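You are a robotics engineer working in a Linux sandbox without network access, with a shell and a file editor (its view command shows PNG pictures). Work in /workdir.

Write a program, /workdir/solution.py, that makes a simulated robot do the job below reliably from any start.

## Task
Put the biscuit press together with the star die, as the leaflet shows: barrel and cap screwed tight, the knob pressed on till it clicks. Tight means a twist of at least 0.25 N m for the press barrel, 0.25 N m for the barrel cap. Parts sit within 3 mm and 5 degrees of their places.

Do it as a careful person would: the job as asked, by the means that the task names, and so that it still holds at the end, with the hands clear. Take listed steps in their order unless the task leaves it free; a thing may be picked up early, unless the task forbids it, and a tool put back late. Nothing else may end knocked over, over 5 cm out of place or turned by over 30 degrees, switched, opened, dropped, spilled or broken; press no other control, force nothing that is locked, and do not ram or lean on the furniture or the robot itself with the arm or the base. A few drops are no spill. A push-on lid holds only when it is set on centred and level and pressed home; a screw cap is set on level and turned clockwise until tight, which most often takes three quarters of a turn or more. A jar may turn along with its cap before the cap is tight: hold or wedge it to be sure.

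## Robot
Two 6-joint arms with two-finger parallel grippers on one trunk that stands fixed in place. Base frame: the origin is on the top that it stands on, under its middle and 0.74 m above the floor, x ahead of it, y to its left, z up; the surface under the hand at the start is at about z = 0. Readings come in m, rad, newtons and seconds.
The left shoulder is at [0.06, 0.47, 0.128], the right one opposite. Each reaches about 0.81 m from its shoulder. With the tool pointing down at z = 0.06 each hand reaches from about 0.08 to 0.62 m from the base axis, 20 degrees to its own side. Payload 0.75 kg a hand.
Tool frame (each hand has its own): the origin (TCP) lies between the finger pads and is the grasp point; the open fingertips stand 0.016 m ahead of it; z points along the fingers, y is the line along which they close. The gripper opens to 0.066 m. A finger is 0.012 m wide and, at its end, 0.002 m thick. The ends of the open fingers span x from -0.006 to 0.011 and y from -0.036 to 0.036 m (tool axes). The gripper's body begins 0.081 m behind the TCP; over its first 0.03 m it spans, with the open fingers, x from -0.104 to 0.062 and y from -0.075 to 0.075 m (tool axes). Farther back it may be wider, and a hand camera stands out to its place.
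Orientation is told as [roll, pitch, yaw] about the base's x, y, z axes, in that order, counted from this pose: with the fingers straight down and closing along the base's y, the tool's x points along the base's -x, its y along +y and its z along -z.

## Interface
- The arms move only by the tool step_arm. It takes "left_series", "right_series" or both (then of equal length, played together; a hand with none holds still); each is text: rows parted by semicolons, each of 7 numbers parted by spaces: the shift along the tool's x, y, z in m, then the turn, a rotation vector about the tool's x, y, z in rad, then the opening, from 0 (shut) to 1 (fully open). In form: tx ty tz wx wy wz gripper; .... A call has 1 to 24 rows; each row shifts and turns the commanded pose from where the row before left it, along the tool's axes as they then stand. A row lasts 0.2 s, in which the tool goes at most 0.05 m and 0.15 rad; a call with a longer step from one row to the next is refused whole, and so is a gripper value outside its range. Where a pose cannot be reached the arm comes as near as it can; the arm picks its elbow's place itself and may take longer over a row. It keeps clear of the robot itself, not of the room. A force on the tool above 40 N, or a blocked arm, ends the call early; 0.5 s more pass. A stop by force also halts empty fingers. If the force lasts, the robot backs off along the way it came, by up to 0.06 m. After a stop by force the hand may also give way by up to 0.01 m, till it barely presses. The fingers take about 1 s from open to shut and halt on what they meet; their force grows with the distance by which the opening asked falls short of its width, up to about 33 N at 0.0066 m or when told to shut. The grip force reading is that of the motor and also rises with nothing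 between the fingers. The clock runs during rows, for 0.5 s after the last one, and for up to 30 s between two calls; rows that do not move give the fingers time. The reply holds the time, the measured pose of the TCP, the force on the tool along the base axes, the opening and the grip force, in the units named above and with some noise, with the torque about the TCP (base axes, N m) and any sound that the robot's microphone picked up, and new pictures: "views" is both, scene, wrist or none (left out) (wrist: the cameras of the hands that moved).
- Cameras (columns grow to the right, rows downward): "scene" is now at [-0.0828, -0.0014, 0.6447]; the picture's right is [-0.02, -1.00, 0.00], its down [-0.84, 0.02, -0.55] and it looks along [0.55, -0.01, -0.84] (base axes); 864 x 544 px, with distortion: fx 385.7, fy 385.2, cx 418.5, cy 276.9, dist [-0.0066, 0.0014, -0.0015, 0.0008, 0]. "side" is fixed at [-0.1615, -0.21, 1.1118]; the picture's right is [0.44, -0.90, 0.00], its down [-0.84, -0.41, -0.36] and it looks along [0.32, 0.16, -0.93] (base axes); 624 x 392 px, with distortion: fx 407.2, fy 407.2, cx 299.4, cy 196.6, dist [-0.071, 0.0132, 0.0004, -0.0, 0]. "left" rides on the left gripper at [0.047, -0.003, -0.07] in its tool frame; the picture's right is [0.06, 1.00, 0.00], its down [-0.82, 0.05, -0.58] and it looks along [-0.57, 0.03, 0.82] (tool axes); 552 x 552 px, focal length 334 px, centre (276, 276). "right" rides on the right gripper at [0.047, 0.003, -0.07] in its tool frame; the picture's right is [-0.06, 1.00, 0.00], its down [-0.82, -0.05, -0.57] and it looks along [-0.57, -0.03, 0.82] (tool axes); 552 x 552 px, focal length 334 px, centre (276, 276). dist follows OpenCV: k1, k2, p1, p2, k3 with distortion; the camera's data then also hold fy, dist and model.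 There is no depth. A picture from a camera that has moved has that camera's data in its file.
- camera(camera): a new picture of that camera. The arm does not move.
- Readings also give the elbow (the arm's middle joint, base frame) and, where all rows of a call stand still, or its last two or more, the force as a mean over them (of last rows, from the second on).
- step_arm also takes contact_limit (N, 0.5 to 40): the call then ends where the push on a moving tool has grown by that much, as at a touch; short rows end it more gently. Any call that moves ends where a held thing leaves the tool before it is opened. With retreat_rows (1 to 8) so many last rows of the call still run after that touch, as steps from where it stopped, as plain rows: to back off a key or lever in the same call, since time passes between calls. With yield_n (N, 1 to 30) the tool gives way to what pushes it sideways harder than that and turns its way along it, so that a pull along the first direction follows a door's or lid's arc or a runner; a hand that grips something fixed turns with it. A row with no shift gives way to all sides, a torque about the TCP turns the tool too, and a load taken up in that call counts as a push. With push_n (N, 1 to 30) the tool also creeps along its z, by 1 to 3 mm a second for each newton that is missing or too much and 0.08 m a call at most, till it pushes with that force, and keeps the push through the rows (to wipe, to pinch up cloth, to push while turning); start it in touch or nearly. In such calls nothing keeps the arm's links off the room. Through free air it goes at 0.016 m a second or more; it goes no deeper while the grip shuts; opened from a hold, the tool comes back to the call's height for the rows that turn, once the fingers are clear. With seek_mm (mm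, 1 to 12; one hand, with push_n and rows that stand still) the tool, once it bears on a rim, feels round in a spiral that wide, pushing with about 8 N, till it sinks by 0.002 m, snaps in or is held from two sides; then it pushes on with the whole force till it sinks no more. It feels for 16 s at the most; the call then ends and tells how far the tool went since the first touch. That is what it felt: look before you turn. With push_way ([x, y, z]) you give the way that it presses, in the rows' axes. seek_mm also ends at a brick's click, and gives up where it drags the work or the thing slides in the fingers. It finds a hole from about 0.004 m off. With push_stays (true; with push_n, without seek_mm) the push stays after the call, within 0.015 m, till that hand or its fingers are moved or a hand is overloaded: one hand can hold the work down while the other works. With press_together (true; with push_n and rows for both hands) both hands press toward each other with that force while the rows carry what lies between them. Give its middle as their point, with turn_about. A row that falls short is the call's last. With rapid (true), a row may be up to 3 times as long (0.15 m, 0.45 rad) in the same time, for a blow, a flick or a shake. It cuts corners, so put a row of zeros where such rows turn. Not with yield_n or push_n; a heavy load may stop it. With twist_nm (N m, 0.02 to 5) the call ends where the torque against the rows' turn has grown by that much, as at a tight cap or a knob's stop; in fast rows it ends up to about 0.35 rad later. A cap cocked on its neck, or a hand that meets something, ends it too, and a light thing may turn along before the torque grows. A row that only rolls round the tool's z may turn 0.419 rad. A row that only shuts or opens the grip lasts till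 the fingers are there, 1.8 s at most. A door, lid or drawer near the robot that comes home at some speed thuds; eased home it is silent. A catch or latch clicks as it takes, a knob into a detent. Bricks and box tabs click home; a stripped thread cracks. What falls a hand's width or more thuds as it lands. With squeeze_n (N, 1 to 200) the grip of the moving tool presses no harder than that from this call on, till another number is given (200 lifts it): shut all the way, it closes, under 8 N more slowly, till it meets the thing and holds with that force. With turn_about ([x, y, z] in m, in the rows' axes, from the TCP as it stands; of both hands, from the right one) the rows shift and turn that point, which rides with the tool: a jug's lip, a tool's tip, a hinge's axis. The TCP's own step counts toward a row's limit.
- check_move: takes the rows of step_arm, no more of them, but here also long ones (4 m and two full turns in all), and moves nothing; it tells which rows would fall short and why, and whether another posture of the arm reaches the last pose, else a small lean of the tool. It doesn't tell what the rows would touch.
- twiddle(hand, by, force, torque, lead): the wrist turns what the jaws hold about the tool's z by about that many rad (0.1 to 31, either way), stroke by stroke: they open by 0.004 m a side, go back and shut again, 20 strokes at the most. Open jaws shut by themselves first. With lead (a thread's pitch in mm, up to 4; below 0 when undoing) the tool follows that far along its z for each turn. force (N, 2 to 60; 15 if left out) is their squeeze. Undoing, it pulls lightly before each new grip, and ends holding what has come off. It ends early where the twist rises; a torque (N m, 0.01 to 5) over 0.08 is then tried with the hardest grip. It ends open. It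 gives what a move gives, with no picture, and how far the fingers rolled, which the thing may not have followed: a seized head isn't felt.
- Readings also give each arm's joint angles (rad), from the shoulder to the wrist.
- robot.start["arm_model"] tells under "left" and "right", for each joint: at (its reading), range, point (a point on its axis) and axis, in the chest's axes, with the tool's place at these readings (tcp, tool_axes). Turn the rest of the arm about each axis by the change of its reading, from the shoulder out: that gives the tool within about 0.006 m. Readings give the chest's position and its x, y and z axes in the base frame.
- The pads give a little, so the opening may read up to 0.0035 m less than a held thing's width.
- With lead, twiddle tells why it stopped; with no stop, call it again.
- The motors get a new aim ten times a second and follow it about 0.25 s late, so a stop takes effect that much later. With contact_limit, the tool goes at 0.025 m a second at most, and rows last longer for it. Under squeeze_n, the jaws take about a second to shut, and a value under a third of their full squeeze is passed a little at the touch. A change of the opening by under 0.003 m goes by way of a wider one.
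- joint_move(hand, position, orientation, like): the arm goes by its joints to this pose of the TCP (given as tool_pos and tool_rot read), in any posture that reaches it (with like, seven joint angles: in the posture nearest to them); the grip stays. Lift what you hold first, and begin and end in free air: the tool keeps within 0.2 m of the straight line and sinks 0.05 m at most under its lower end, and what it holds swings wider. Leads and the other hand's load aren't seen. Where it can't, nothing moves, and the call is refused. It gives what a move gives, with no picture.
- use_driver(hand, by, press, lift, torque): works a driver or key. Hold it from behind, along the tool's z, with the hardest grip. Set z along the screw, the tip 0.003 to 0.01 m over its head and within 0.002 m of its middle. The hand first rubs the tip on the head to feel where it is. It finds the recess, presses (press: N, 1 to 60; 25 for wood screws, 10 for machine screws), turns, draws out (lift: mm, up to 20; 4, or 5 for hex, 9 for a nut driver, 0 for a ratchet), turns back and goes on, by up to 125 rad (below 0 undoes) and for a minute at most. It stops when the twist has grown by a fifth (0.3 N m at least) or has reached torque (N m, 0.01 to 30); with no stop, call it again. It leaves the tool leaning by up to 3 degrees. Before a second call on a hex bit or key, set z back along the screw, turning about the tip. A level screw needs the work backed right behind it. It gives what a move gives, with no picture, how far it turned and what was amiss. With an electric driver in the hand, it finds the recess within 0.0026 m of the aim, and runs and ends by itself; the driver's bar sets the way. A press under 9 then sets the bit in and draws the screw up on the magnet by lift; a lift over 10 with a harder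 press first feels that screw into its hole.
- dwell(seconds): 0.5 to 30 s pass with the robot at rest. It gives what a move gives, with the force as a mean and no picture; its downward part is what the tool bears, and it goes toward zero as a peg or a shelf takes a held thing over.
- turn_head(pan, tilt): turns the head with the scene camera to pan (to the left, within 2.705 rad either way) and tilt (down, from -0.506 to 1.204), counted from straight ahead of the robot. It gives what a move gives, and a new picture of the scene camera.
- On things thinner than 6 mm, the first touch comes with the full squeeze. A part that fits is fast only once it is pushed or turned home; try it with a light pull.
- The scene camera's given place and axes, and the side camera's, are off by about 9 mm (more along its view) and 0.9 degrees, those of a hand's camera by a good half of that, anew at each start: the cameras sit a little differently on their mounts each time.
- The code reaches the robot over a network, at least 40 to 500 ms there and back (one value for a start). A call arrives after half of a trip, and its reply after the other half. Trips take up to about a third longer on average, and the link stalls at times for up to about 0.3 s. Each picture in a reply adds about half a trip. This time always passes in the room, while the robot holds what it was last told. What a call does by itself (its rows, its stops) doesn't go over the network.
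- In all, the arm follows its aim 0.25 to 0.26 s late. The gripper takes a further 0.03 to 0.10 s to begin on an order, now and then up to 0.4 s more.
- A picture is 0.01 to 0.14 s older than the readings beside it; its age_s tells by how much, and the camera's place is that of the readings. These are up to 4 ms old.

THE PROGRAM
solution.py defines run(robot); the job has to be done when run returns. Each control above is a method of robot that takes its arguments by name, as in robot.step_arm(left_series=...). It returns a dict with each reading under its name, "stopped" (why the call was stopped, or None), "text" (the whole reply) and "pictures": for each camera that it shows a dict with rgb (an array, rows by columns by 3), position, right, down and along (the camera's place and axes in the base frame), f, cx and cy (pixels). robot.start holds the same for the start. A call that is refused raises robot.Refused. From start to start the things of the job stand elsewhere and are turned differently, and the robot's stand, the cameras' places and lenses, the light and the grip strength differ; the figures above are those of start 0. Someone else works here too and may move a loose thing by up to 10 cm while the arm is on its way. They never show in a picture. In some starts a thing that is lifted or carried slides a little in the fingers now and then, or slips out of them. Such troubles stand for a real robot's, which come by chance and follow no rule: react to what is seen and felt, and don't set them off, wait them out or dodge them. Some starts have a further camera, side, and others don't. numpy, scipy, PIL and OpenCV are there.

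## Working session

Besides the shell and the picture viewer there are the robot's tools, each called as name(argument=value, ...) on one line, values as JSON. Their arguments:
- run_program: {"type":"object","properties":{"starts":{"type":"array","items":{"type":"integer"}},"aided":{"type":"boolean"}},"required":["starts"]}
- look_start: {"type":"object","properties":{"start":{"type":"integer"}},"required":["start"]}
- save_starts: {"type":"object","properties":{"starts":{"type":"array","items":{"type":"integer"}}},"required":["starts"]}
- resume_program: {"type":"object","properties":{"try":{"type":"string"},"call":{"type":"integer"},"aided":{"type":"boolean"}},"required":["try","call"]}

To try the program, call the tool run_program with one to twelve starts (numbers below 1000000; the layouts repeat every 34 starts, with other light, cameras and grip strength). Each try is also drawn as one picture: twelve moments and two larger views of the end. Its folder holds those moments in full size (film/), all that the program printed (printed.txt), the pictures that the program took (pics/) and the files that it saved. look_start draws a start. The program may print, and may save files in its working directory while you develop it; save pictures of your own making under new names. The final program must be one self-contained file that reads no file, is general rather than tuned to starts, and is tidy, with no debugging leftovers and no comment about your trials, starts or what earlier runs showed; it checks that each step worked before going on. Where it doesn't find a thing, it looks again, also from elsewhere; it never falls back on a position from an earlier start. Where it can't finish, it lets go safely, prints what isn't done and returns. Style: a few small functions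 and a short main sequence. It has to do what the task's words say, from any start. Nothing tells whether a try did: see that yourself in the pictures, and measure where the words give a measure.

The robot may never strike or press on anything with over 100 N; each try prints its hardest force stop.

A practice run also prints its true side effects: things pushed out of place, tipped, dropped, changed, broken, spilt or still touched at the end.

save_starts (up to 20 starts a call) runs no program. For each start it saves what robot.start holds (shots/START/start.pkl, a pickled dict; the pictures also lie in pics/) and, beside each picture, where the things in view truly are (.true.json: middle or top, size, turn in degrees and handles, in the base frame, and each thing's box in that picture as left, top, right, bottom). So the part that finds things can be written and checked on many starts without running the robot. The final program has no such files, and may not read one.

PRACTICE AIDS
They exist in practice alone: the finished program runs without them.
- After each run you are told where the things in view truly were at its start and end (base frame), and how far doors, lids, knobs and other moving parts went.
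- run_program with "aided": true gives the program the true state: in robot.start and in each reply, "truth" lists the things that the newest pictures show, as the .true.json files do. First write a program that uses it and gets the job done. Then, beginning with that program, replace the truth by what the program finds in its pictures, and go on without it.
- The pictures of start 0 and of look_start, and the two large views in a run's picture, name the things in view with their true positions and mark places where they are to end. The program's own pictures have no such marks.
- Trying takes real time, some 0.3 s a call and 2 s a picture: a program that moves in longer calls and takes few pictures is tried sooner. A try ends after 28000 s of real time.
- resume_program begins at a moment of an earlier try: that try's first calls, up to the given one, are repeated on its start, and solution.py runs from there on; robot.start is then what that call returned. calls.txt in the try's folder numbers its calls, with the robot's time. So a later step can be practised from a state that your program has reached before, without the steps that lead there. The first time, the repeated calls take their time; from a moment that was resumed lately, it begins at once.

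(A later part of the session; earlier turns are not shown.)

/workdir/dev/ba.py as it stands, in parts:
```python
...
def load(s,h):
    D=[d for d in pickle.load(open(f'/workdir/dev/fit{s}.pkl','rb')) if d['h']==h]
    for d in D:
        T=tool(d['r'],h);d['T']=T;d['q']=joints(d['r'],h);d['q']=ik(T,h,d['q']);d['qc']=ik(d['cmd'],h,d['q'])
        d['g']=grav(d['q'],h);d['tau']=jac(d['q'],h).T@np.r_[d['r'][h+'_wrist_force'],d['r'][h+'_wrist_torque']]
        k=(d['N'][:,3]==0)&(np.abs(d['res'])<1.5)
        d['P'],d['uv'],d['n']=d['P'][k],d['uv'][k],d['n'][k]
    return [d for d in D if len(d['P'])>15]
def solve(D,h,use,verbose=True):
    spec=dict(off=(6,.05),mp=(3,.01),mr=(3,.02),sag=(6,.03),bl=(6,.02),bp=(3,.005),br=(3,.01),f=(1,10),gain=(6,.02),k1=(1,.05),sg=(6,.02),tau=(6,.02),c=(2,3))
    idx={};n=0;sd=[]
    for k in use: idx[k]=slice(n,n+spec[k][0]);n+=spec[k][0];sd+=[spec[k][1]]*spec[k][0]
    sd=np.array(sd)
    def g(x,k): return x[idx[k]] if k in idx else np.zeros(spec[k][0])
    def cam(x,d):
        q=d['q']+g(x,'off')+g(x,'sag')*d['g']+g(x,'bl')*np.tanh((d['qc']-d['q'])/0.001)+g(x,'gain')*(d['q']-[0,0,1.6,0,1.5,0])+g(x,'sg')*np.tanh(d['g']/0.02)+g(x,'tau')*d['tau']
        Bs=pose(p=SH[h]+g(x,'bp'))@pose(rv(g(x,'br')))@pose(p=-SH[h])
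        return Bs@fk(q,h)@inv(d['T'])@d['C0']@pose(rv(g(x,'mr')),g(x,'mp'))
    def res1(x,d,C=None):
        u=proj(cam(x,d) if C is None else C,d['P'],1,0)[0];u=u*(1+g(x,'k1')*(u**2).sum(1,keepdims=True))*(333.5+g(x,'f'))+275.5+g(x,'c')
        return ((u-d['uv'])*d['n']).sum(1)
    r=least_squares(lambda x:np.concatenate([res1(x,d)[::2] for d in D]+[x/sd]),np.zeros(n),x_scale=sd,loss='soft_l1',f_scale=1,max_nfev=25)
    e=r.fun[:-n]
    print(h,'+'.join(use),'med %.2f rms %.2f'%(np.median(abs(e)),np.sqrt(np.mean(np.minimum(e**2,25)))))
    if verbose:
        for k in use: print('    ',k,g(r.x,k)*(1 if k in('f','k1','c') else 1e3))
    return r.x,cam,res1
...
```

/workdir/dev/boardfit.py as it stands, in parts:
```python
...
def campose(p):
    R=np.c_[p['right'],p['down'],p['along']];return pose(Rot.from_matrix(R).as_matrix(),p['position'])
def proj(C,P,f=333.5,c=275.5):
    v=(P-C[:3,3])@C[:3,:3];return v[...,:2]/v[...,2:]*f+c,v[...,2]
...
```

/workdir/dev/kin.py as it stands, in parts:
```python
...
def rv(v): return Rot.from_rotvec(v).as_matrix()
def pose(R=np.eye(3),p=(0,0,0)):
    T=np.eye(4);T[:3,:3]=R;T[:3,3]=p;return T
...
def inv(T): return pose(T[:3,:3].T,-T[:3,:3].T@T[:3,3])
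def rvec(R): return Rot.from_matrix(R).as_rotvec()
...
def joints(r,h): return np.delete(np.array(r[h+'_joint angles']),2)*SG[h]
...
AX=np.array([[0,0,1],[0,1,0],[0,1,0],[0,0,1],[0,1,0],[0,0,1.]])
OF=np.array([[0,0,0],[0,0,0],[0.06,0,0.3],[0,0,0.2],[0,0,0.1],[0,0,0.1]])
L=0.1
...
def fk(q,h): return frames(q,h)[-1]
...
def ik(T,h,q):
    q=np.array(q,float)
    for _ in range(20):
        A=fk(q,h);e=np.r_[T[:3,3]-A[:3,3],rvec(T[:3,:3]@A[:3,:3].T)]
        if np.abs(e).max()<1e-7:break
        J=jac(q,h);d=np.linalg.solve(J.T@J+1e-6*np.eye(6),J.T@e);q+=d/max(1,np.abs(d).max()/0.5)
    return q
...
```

View /workdir/v/a.png

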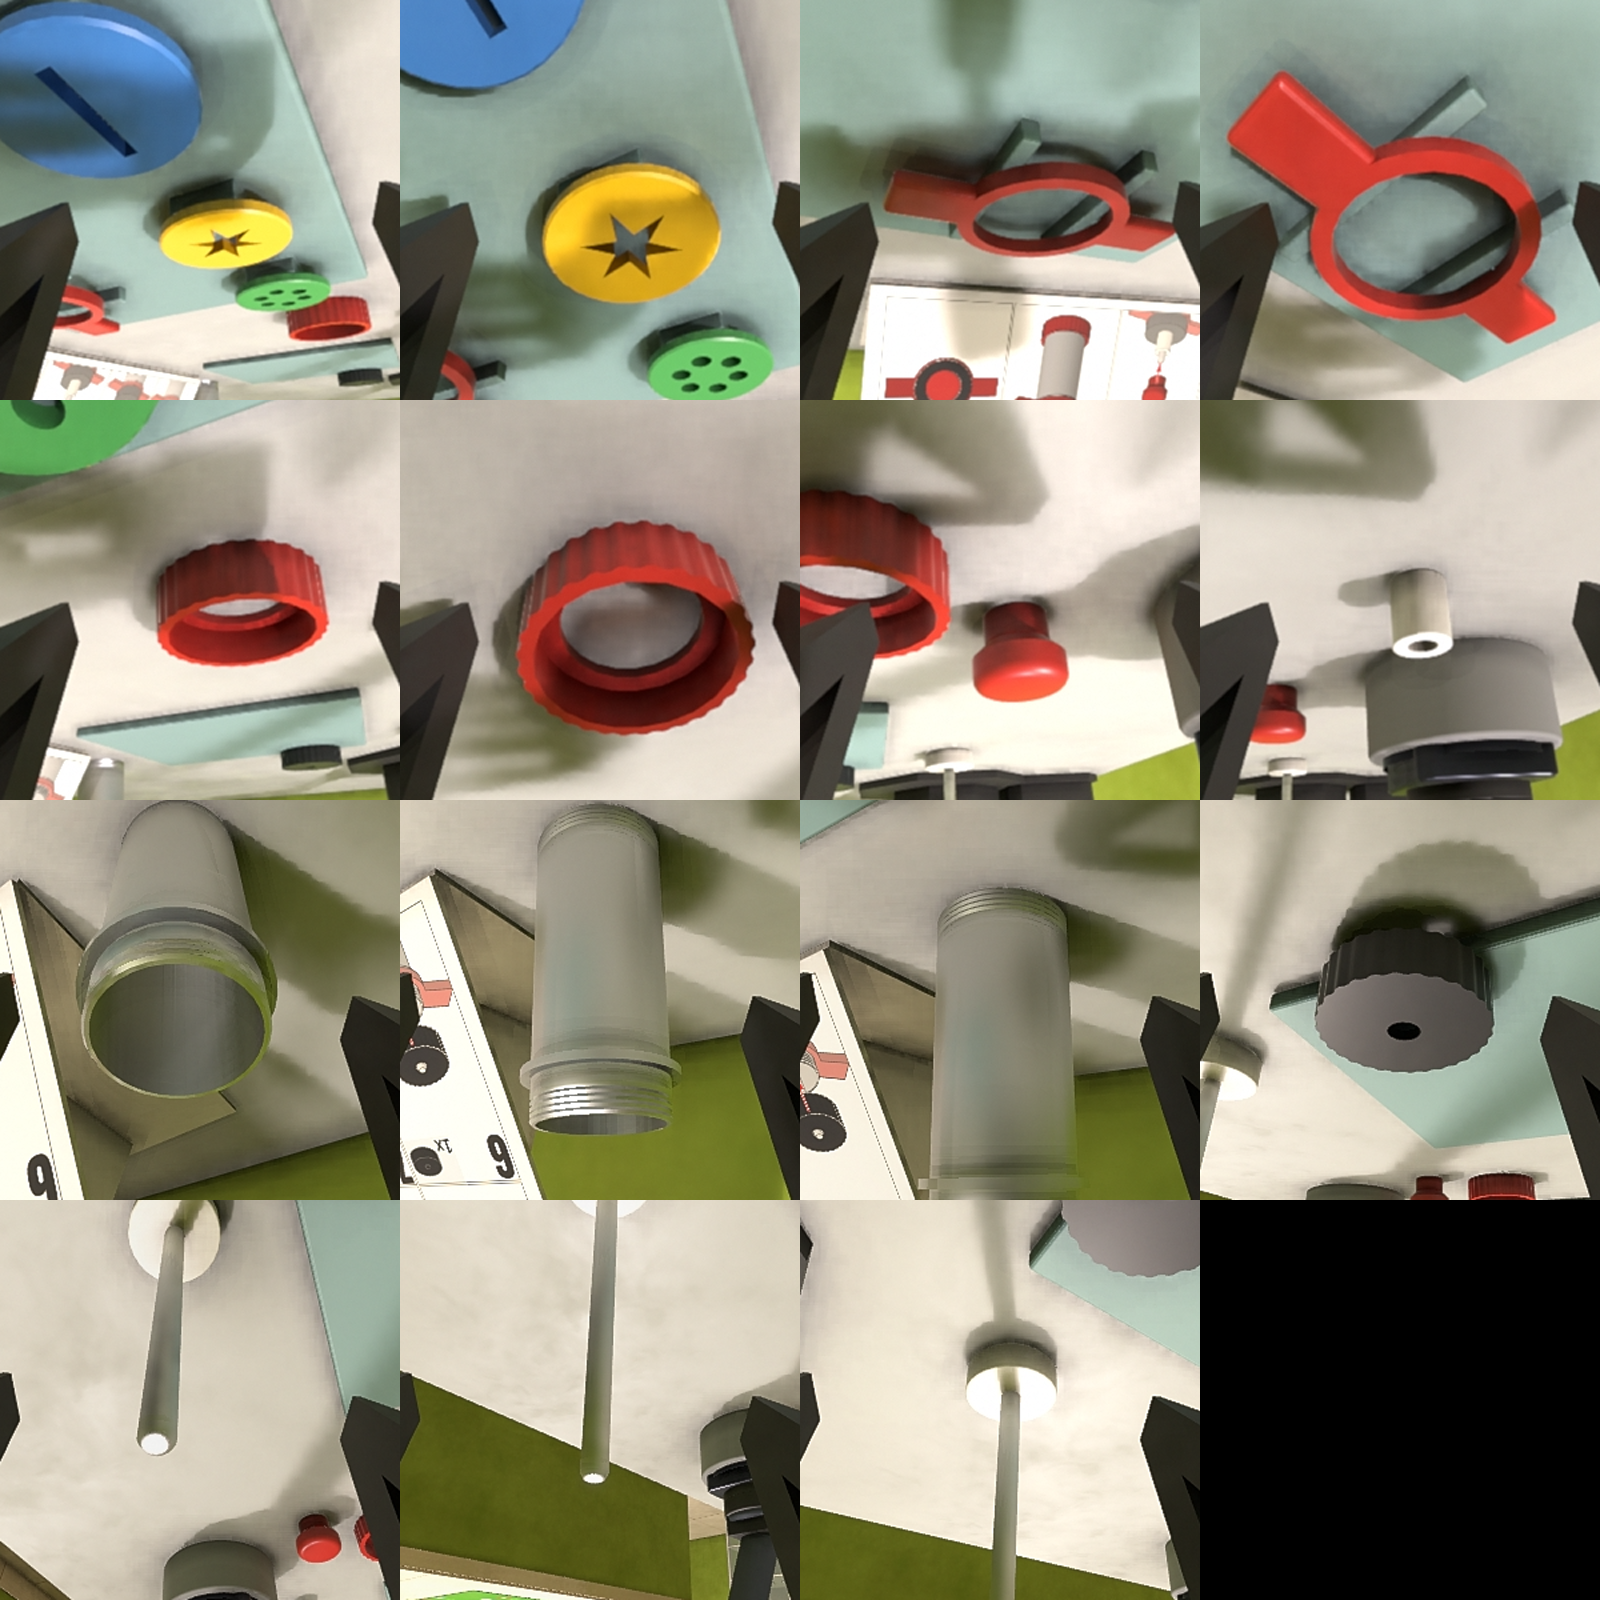

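View /workdir/v/b.png

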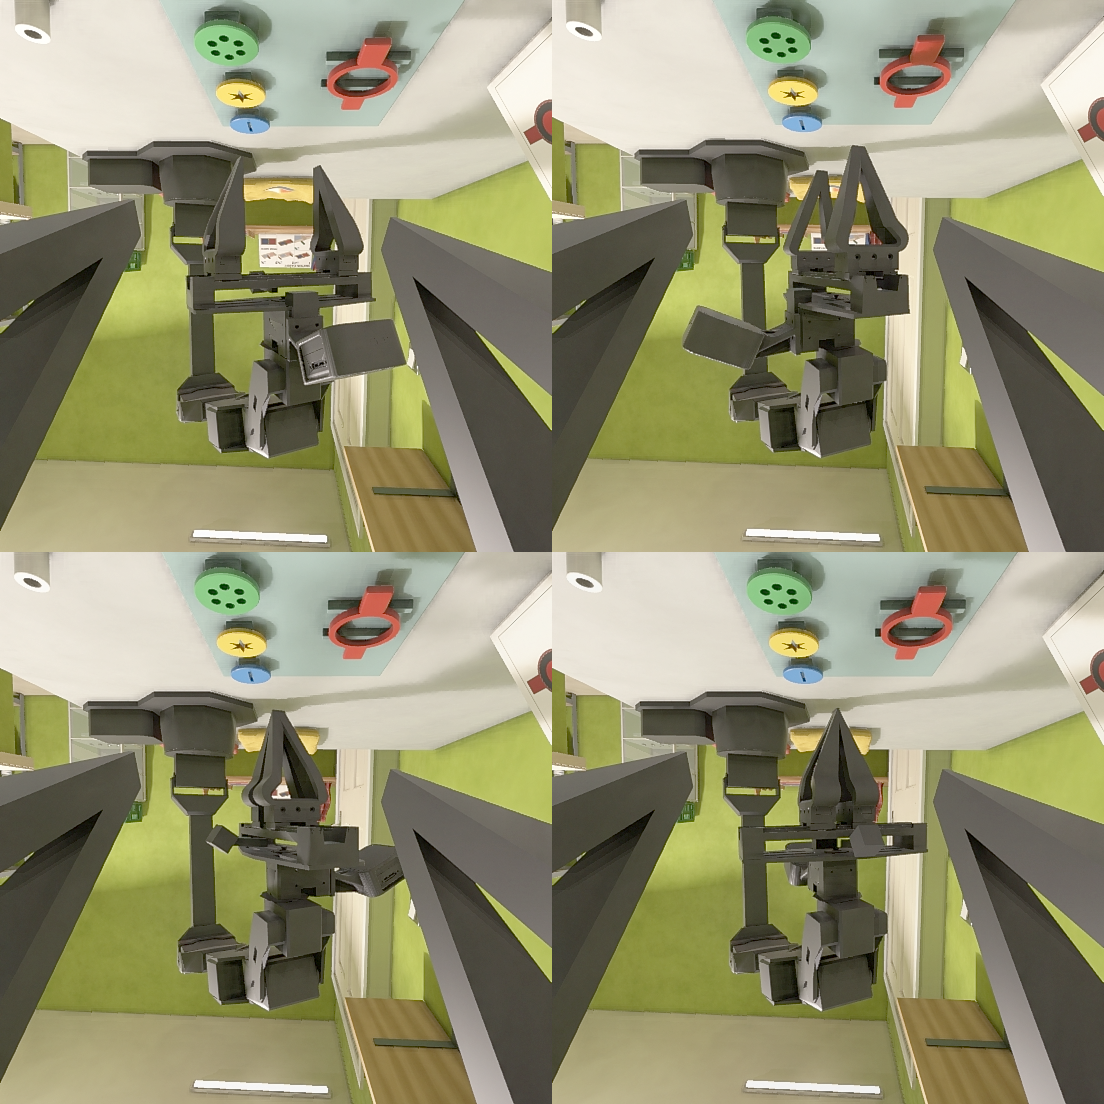

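```bash
cd /workdir; cat > dev/cal0.py <<'E'
from ba import *
out={}
for s in (0,9,12):
  for h in('right','left'):
    D=load(s,h);x,_,_=solve(D,h,['off','mp','mr','bp'],0)
    M=np.mean([inv(d['T'])@d['C0'] for d in D],0);M[:3,:3]=Rot.from_matrix(M[:3,:3]).as_matrix()
    if s==0: print(M.round(5), np.std([(inv(d['T'])@d['C0'])[:3,3] for d in D],0)*1e3, np.std([rvec((inv(M)@inv(d['T'])@d['C0'])[:3,:3]) for d in D],0)*1e3, rvec(M[:3,:3]))
    out[s,h]=dict(off=x[:6],M0=M,M=M@pose(rv(x[9:12]),x[6:9]),bp=x[12:15])
pickle.dump(out,open('/workdir/dev/cal.pkl','wb'))
E
cd dev; OMP_NUM_THREADS=1 python3 cal0.py
cat > geo.py <<'E'
from boardfit import *
cal=pickle.load(open('/workdir/dev/cal.pkl','rb'))
def truecam(p,s=0):
    h=p['h'];c=cal[s,h];T=campose(p['pic'])@inv(c['M0']);q=ik(T,h,joints(p['r'],h))
    return pose(p=c['bp'])@fk(q+c['off'],h)@c['M']
log,pics=pickle.load(open('/workdir/runs/005_start0/log.pkl','rb'))
def unroll(k,c,rr,zz,ang):
    """image as function of (z,r) along a given azimuth relative to view"""
def draw(k,c,circ,box=(126,70,300),S=2.6):
    p=pics[k];C=truecam(p);x0,y0,w=box
    im=cv2.resize(p['pic']['rgb'][y0:y0+w,x0:x0+w,::-1],None,fx=S,fy=S,interpolation=cv2.INTER_CUBIC)
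    a=np.linspace(0,2*np.pi,40,endpoint=False)
    for r,z in circ:
        P=np.c_[np.cos(a)*r,np.sin(a)*r,a*0+z]*1e-3+[c[0],c[1],0]
        for u in (proj(C,P)[0]-[x0,y0]+.5)*S-.5: cv2.circle(im,tuple(np.round(u*16).astype(int)),16,(255,255,0),-1,cv2.LINE_AA,4)
    return cv2.resize(im,(600,600)) if im.shape[0]!=600 else im
if __name__=='__main__':
    ims=[draw(5,(0.174,-0.003),[(28.5,18),(28.5,0),(24.3,18),(19,3),(19,0),(24.3,3)],(200,140,200),3),
    draw(8,(0.408,0.281),[(23.5,110),(22,110),(27.5,93),(27.5,90),(23.5,0)],(160,60,200*6//5),2.5),
    draw(9,(0.408,0.281),[(23.5,110),(22,110),(27.5,93),(27.5,90),(23.5,0)],(126,60,300),2),
    draw(3,(0.288,-0.16),[(30,22),(30,16),(24.5,22),(24.5,16)],(126,90,300),2),
    draw(6,(0.096,0.035),[(17,27),(17,16),(10,0),(10,16)],(230,190,120),5),
    draw(11,(0.189,0.296),[(28,24),(28,8),(5,24)],(180,110,200),3)]
    cv2.imwrite('/workdir/v/a.png',np.vstack([np.hstack(ims[:3]),np.hstack(ims[3:])]))
E
python3 geo.py
```

```text
right off+mp+mr+bp med 0.15 rms 0.29
[[-0.058 -0.817 -0.574  0.047]
 [ 0.998 -0.048 -0.034  0.003]
 [ 0.    -0.575  0.818 -0.069]
 [ 0.     0.     0.     1.   ]] [0.663 0.455 0.238] [0.818 0.589 0.842] [-0.469 -0.498  1.573]
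left off+mp+mr+bp med 0.22 rms 0.38
[[ 0.061 -0.817 -0.574  0.047]
 [ 0.998  0.05   0.035 -0.003]
 [ 0.    -0.575  0.818 -0.07 ]
 [ 0.     0.     0.     1.   ]] [0.171 0.167 0.176] [0.834 0.631 0.639] [-0.49  -0.461  1.459]
right off+mp+mr+bp med 0.16 rms 0.28
left off+mp+mr+bp med 0.18 rms 0.37
right off+mp+mr+bp med 0.18 rms 0.30
left off+mp+mr+bp med 0.16 rms 0.38
```

View /workdir/v/a.png

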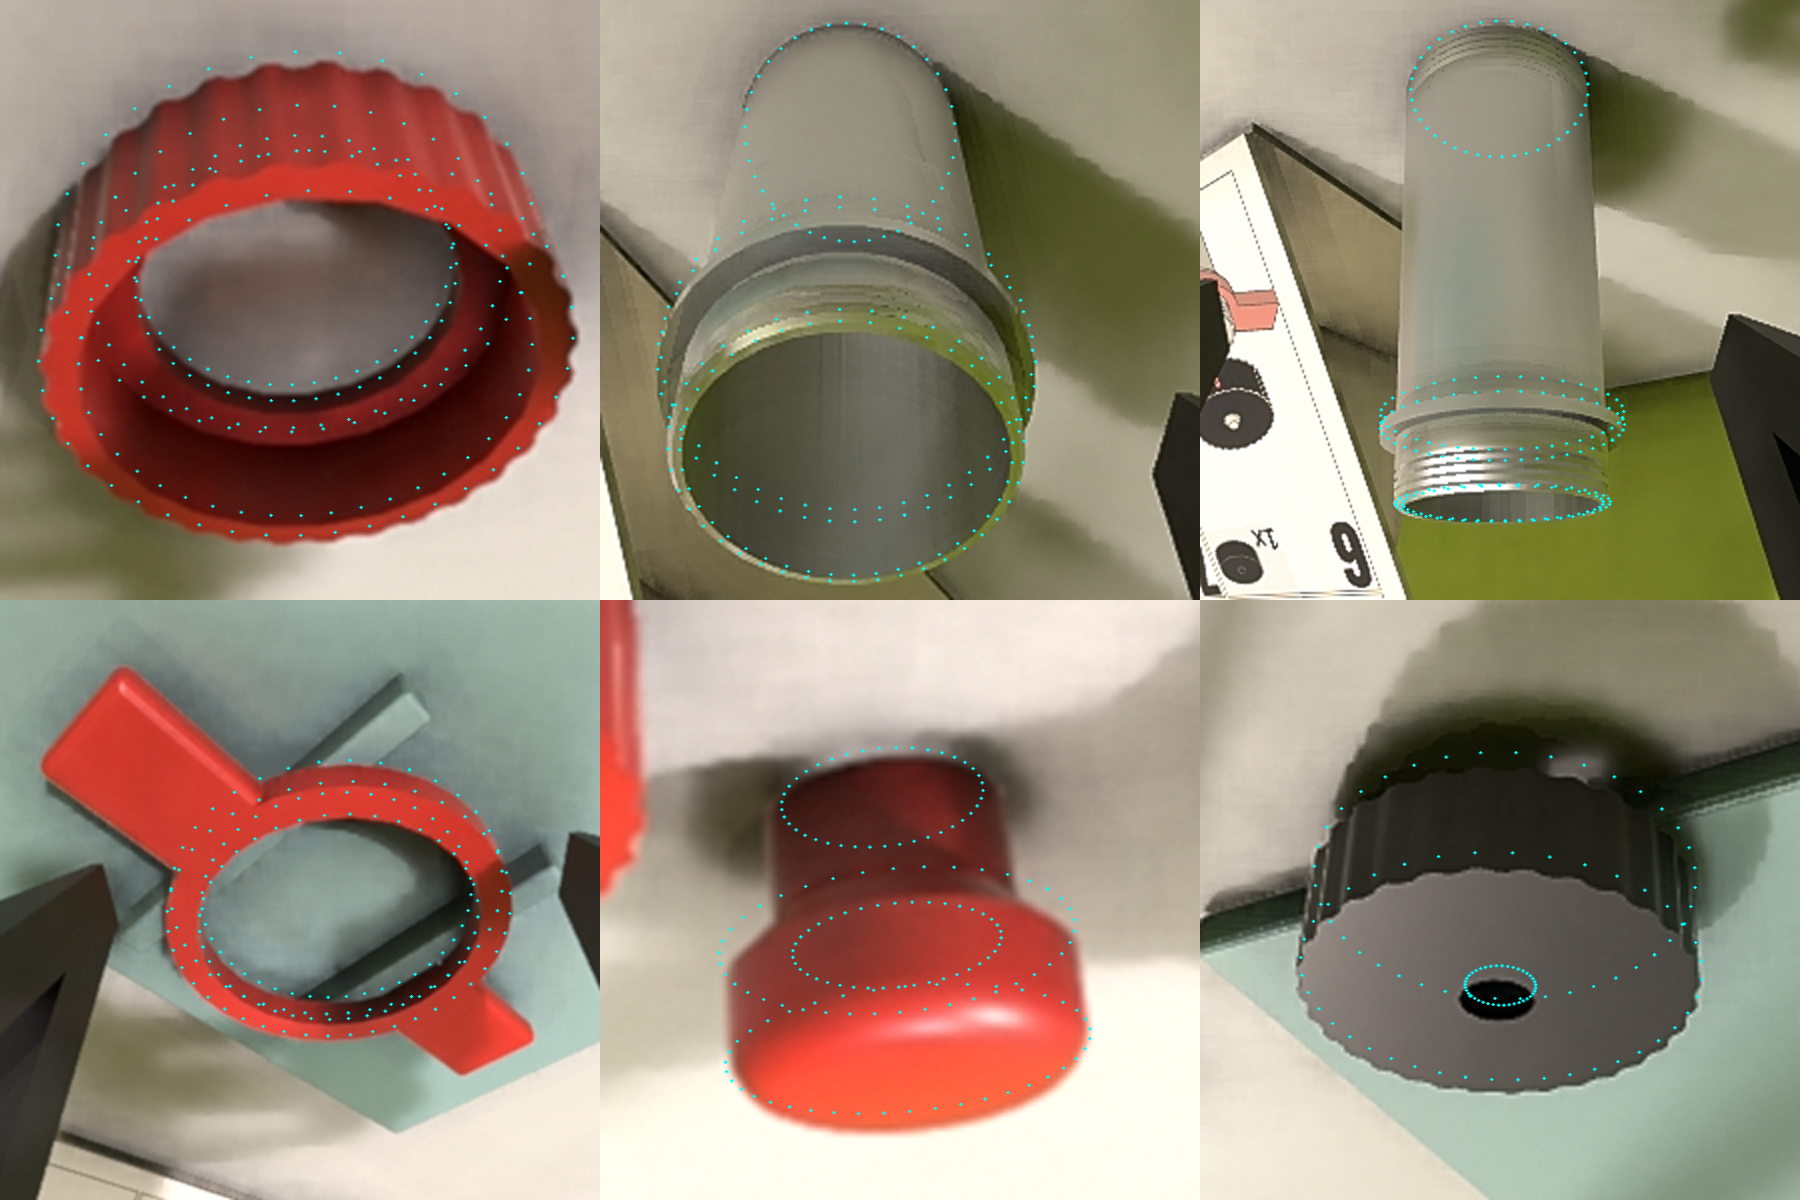

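```bash
cd /workdir/dev; cat > t2.py <<'E'
from ba import *
for s in(0,9,12):
    for h in('right','left'):
        D=load(s,h)
        # camera pos = tool pos + R m + b
        A=np.vstack([np.c_[d['T'][:3,:3],np.eye(3)] for d in D]);y=np.concatenate([d['C0'][:3,3]-d['T'][:3,3] for d in D])
        c=np.linalg.lstsq(A,y,rcond=None)[0];print(s,h,'cam-tool',c*1e3,'res',np.std(A@c-y)*1e3)
        F=[fk(joints(d['r'],h),h) for d in D]
        A=np.vstack([np.c_[f[:3,:3],np.eye(3)] for f in F]);y=np.concatenate([d['C0'][:3,3]-f[:3,3] for d,f in zip(D,F)])
        c=np.linalg.lstsq(A,y,rcond=None)[0];print('     cam-fk',c*1e3,'res',np.std(A@c-y)*1e3)
        M=np.array([rvec(f[:3,:3].T@d['C0'][:3,:3]) for d,f in zip(D,F)]);print('    rot fk',M.mean(0)*1e3,M.std(0)*1e3)
        dq=np.array([d['q']-joints(d['r'],h) for d in D]);print('    dq',dq.mean(0)*1e3,dq.std(0)*1e3)
E
OMP_NUM_THREADS=1 python3 t2.py
```

```text
0 right cam-tool [ 47.333   2.834 -70.057  -0.367   0.82   -0.979] res 0.16601293581820117
     cam-fk [ 47.27    2.774 -70.12   -0.586   0.537  -0.817] res 0.2642296966560007
    rot fk [-469.609 -498.622 1573.798] [0.923 1.105 0.805]
    dq [ 0.206 -1.568  0.778 -0.517  0.569  1.323] [0.84  0.71  0.928 0.904 1.121 1.112]
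0 left cam-tool [ 47.32   -2.872 -70.12    0.061   0.092   0.16 ] res 0.1631575930557083
     cam-fk [ 47.191  -2.997 -69.882  -0.197   0.476   0.468] res 0.20610066449424622
    rot fk [-491.164 -461.678 1457.508] [0.968 1.109 0.783]
    dq [-0.024 -1.569  0.738  0.081  0.321 -0.942] [1.197 0.776 0.695 1.004 0.917 1.249]
9 right cam-tool [ 47.273   2.823 -69.894   0.025  -1.058  -0.91 ] res 0.16737080704899618
     cam-fk [ 47.197   2.868 -70.039  -0.3    -1.383  -0.868] res 0.243173568715114
    rot fk [-469.579 -498.096 1575.044] [1.18  1.027 0.818]
    dq [ 0.03  -1.781  1.213 -0.153  0.219  0.914] [0.79  0.895 1.117 1.029 1.207 1.23 ]
9 left cam-tool [ 47.3    -2.855 -69.97   -0.066  -0.085   0.341] res 0.16988172627393763
     cam-fk [ 47.253  -2.921 -70.132  -0.427   0.117   0.384] res 0.2346309242165129
    rot fk [-490.258 -461.822 1458.301] [1.089 1.27  0.938]
    dq [ 0.012 -1.673  0.748 -0.241  0.361 -0.709] [1.091 0.875 0.813 1.004 1.035 1.3  ]
12 right cam-tool [ 47.302   2.861 -70.083  -0.737  -0.42   -0.98 ] res 0.15238233158523645
     cam-fk [ 47.226   2.879 -70.     -1.102  -0.672  -0.69 ] res 0.23146568306164925
    rot fk [-470.683 -497.781 1574.196] [1.935 1.73  0.943]
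    dq [ 0.048 -1.681  0.745 -0.093  0.524  0.91 ] [0.839 0.829 0.846 1.043 0.958 1.015]
12 left cam-tool [ 47.281  -2.846 -70.076  -0.098   0.018   0.214] res 0.13844569410269483
     cam-fk [ 47.229  -2.943 -70.189  -0.345   0.406   0.363] res 0.2423657046544888
    rot fk [-489.919 -460.753 1457.611] [1.686 1.662 1.117]
    dq [ 0.196 -1.862  1.128 -0.216  0.058 -0.568] [0.792 0.882 1.064 1.16  1.178 0.991]
```

```bash
cd /workdir/dev; sed -i 's/\[0.06,0,0.3\]/[0.05955,0,0.3]/' kin.py; python3 - <<'E'
import re
s=open('ba.py').read()
s=s.replace("c=(2,3))","c=(2,3),rho=(1,.003),px=(1,1),ln=(4,.003),bz=(1,.003))")
s=s.replace("d['P'],d['uv'],d['n']=d['P'][k],d['uv'][k],d['n'][k]","d['P'],d['uv'],d['n'],d['N']=d['P'][k],d['uv'][k],d['n'][k],d['N'][k,:3]")
s=s.replace("u=proj(cam(x,d) if C is None else C,d['P'],1,0)[0];","C=cam(x,d);m=np.cross(np.cross(d['N'],[0,0,1]),d['P']-C[:3,3]);m/=np.linalg.norm(m,axis=1)[:,None];m*=np.sign((m*(d['N']+[0,0,1])).sum(1))[:,None];P=d['P']+g(x,'rho')*(m-d['N']-[0,0,1])\n        u=proj(C,P,1,0)[0];")
s=s.replace("*d['n']).sum(1)\n","*d['n']).sum(1)+g(x,'px')\n").replace("in('f','k1','c')","in('f','k1','c','px')")
open('ba.py','w').write(s)
E
cat > t1.py <<'E'
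from ba import *
for s in(0,9,12):
    for h in('right','left'):
        D=load(s,h)
        b=['off','mp','mr','bp']
        x,_,_=solve(D,h,b+['rho','px'],0);print('   ',x*1e3)
        x,_,_=solve(D,h,b+['rho','px','br','sag'],0);print('   ',x[12:]*1e3)
E
OMP_NUM_THREADS=1 python3 t1.py
```

```text
right off+mp+mr+bp+rho+px med 0.14 rms 0.28
    [ -6.606  -1.35    3.064  19.16    8.546   8.177  -4.547  -0.77   -1.526  -5.303  -5.443  -1.57    3.014  -1.56    2.242   1.122 -28.89 ]
right off+mp+mr+bp+rho+px+br+sag med 0.13 rms 0.27
    [  3.061  -1.515   1.856   1.417 -32.29    1.47   -0.912  -0.251  -0.      0.139   0.266   0.466   0.199   1.616]
left off+mp+mr+bp+rho+px med 0.20 rms 0.37
    [-13.987  12.627  -1.33   44.059  -0.7    14.184   2.886  -0.528   7.662   0.017  -0.055  -2.03    1.071  -1.529   2.322   1.883  36.506]
left off+mp+mr+bp+rho+px+br+sag med 0.12 rms 0.23
    [  0.469  -2.611  -0.493   2.148 -73.023   3.244  -9.568  -0.531  -0.      0.458   1.159  -0.042  -2.835 -15.737]
right off+mp+mr+bp+rho+px med 0.15 rms 0.27
    [  -5.912   -1.305    4.168   18.974  -39.76    46.543   -0.379    4.819    3.755   -7.796    7.054    6.2     -6.223    0.366    3.079    1.158 -140.359]
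right off+mp+mr+bp+rho+px+br+sag med 0.13 rms 0.24
    [ -6.73    0.265   1.184   2.073 -33.223   1.761  -3.676  -0.227   0.      0.046  -0.173  -1.375  -0.647  -1.254]
left off+mp+mr+bp+rho+px med 0.18 rms 0.37
    [ 29.56   -0.994  -1.219 -94.635 -14.171  45.556   4.35   -3.165  -2.537  -6.24    1.035   1.528  -2.361   5.093   3.524  -0.315 -85.434]
left off+mp+mr+bp+rho+px+br+sag med 0.14 rms 0.33
    [ -1.705   5.09    0.704   2.436 -46.583  -5.991  -1.552   0.98    0.      0.682   2.045   0.172  -1.246  -5.912]
right off+mp+mr+bp+rho+px med 0.15 rms 0.27
    [-10.249  -3.283  -4.693  31.836 -11.733  27.071   1.057   1.191  -4.016   1.212  -7.325  13.894  -3.474  -1.722  -0.177   2.113 -97.542]
right off+mp+mr+bp+rho+px+br+sag med 0.15 rms 0.25
    [  -3.203   -1.782    0.861    1.783 -131.121    0.249    3.182   -0.394   -0.      -0.093   -0.217    0.049    0.013    4.103]
left off+mp+mr+bp+rho+px med 0.15 rms 0.37
    [  10.117    0.966    2.854  -30.665  -13.954  -59.172    0.414   -2.908    2.523    4.136   -0.957  -10.152   -1.287    0.624    2.177    0.299 -258.232]
left off+mp+mr+bp+rho+px+br+sag med 0.12 rms 0.31
    [  -1.658    0.701   -1.872    1.987 -181.621   -4.249   -9.141    0.355   -0.       0.29    -0.644   -0.962    0.086   -2.113]
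```

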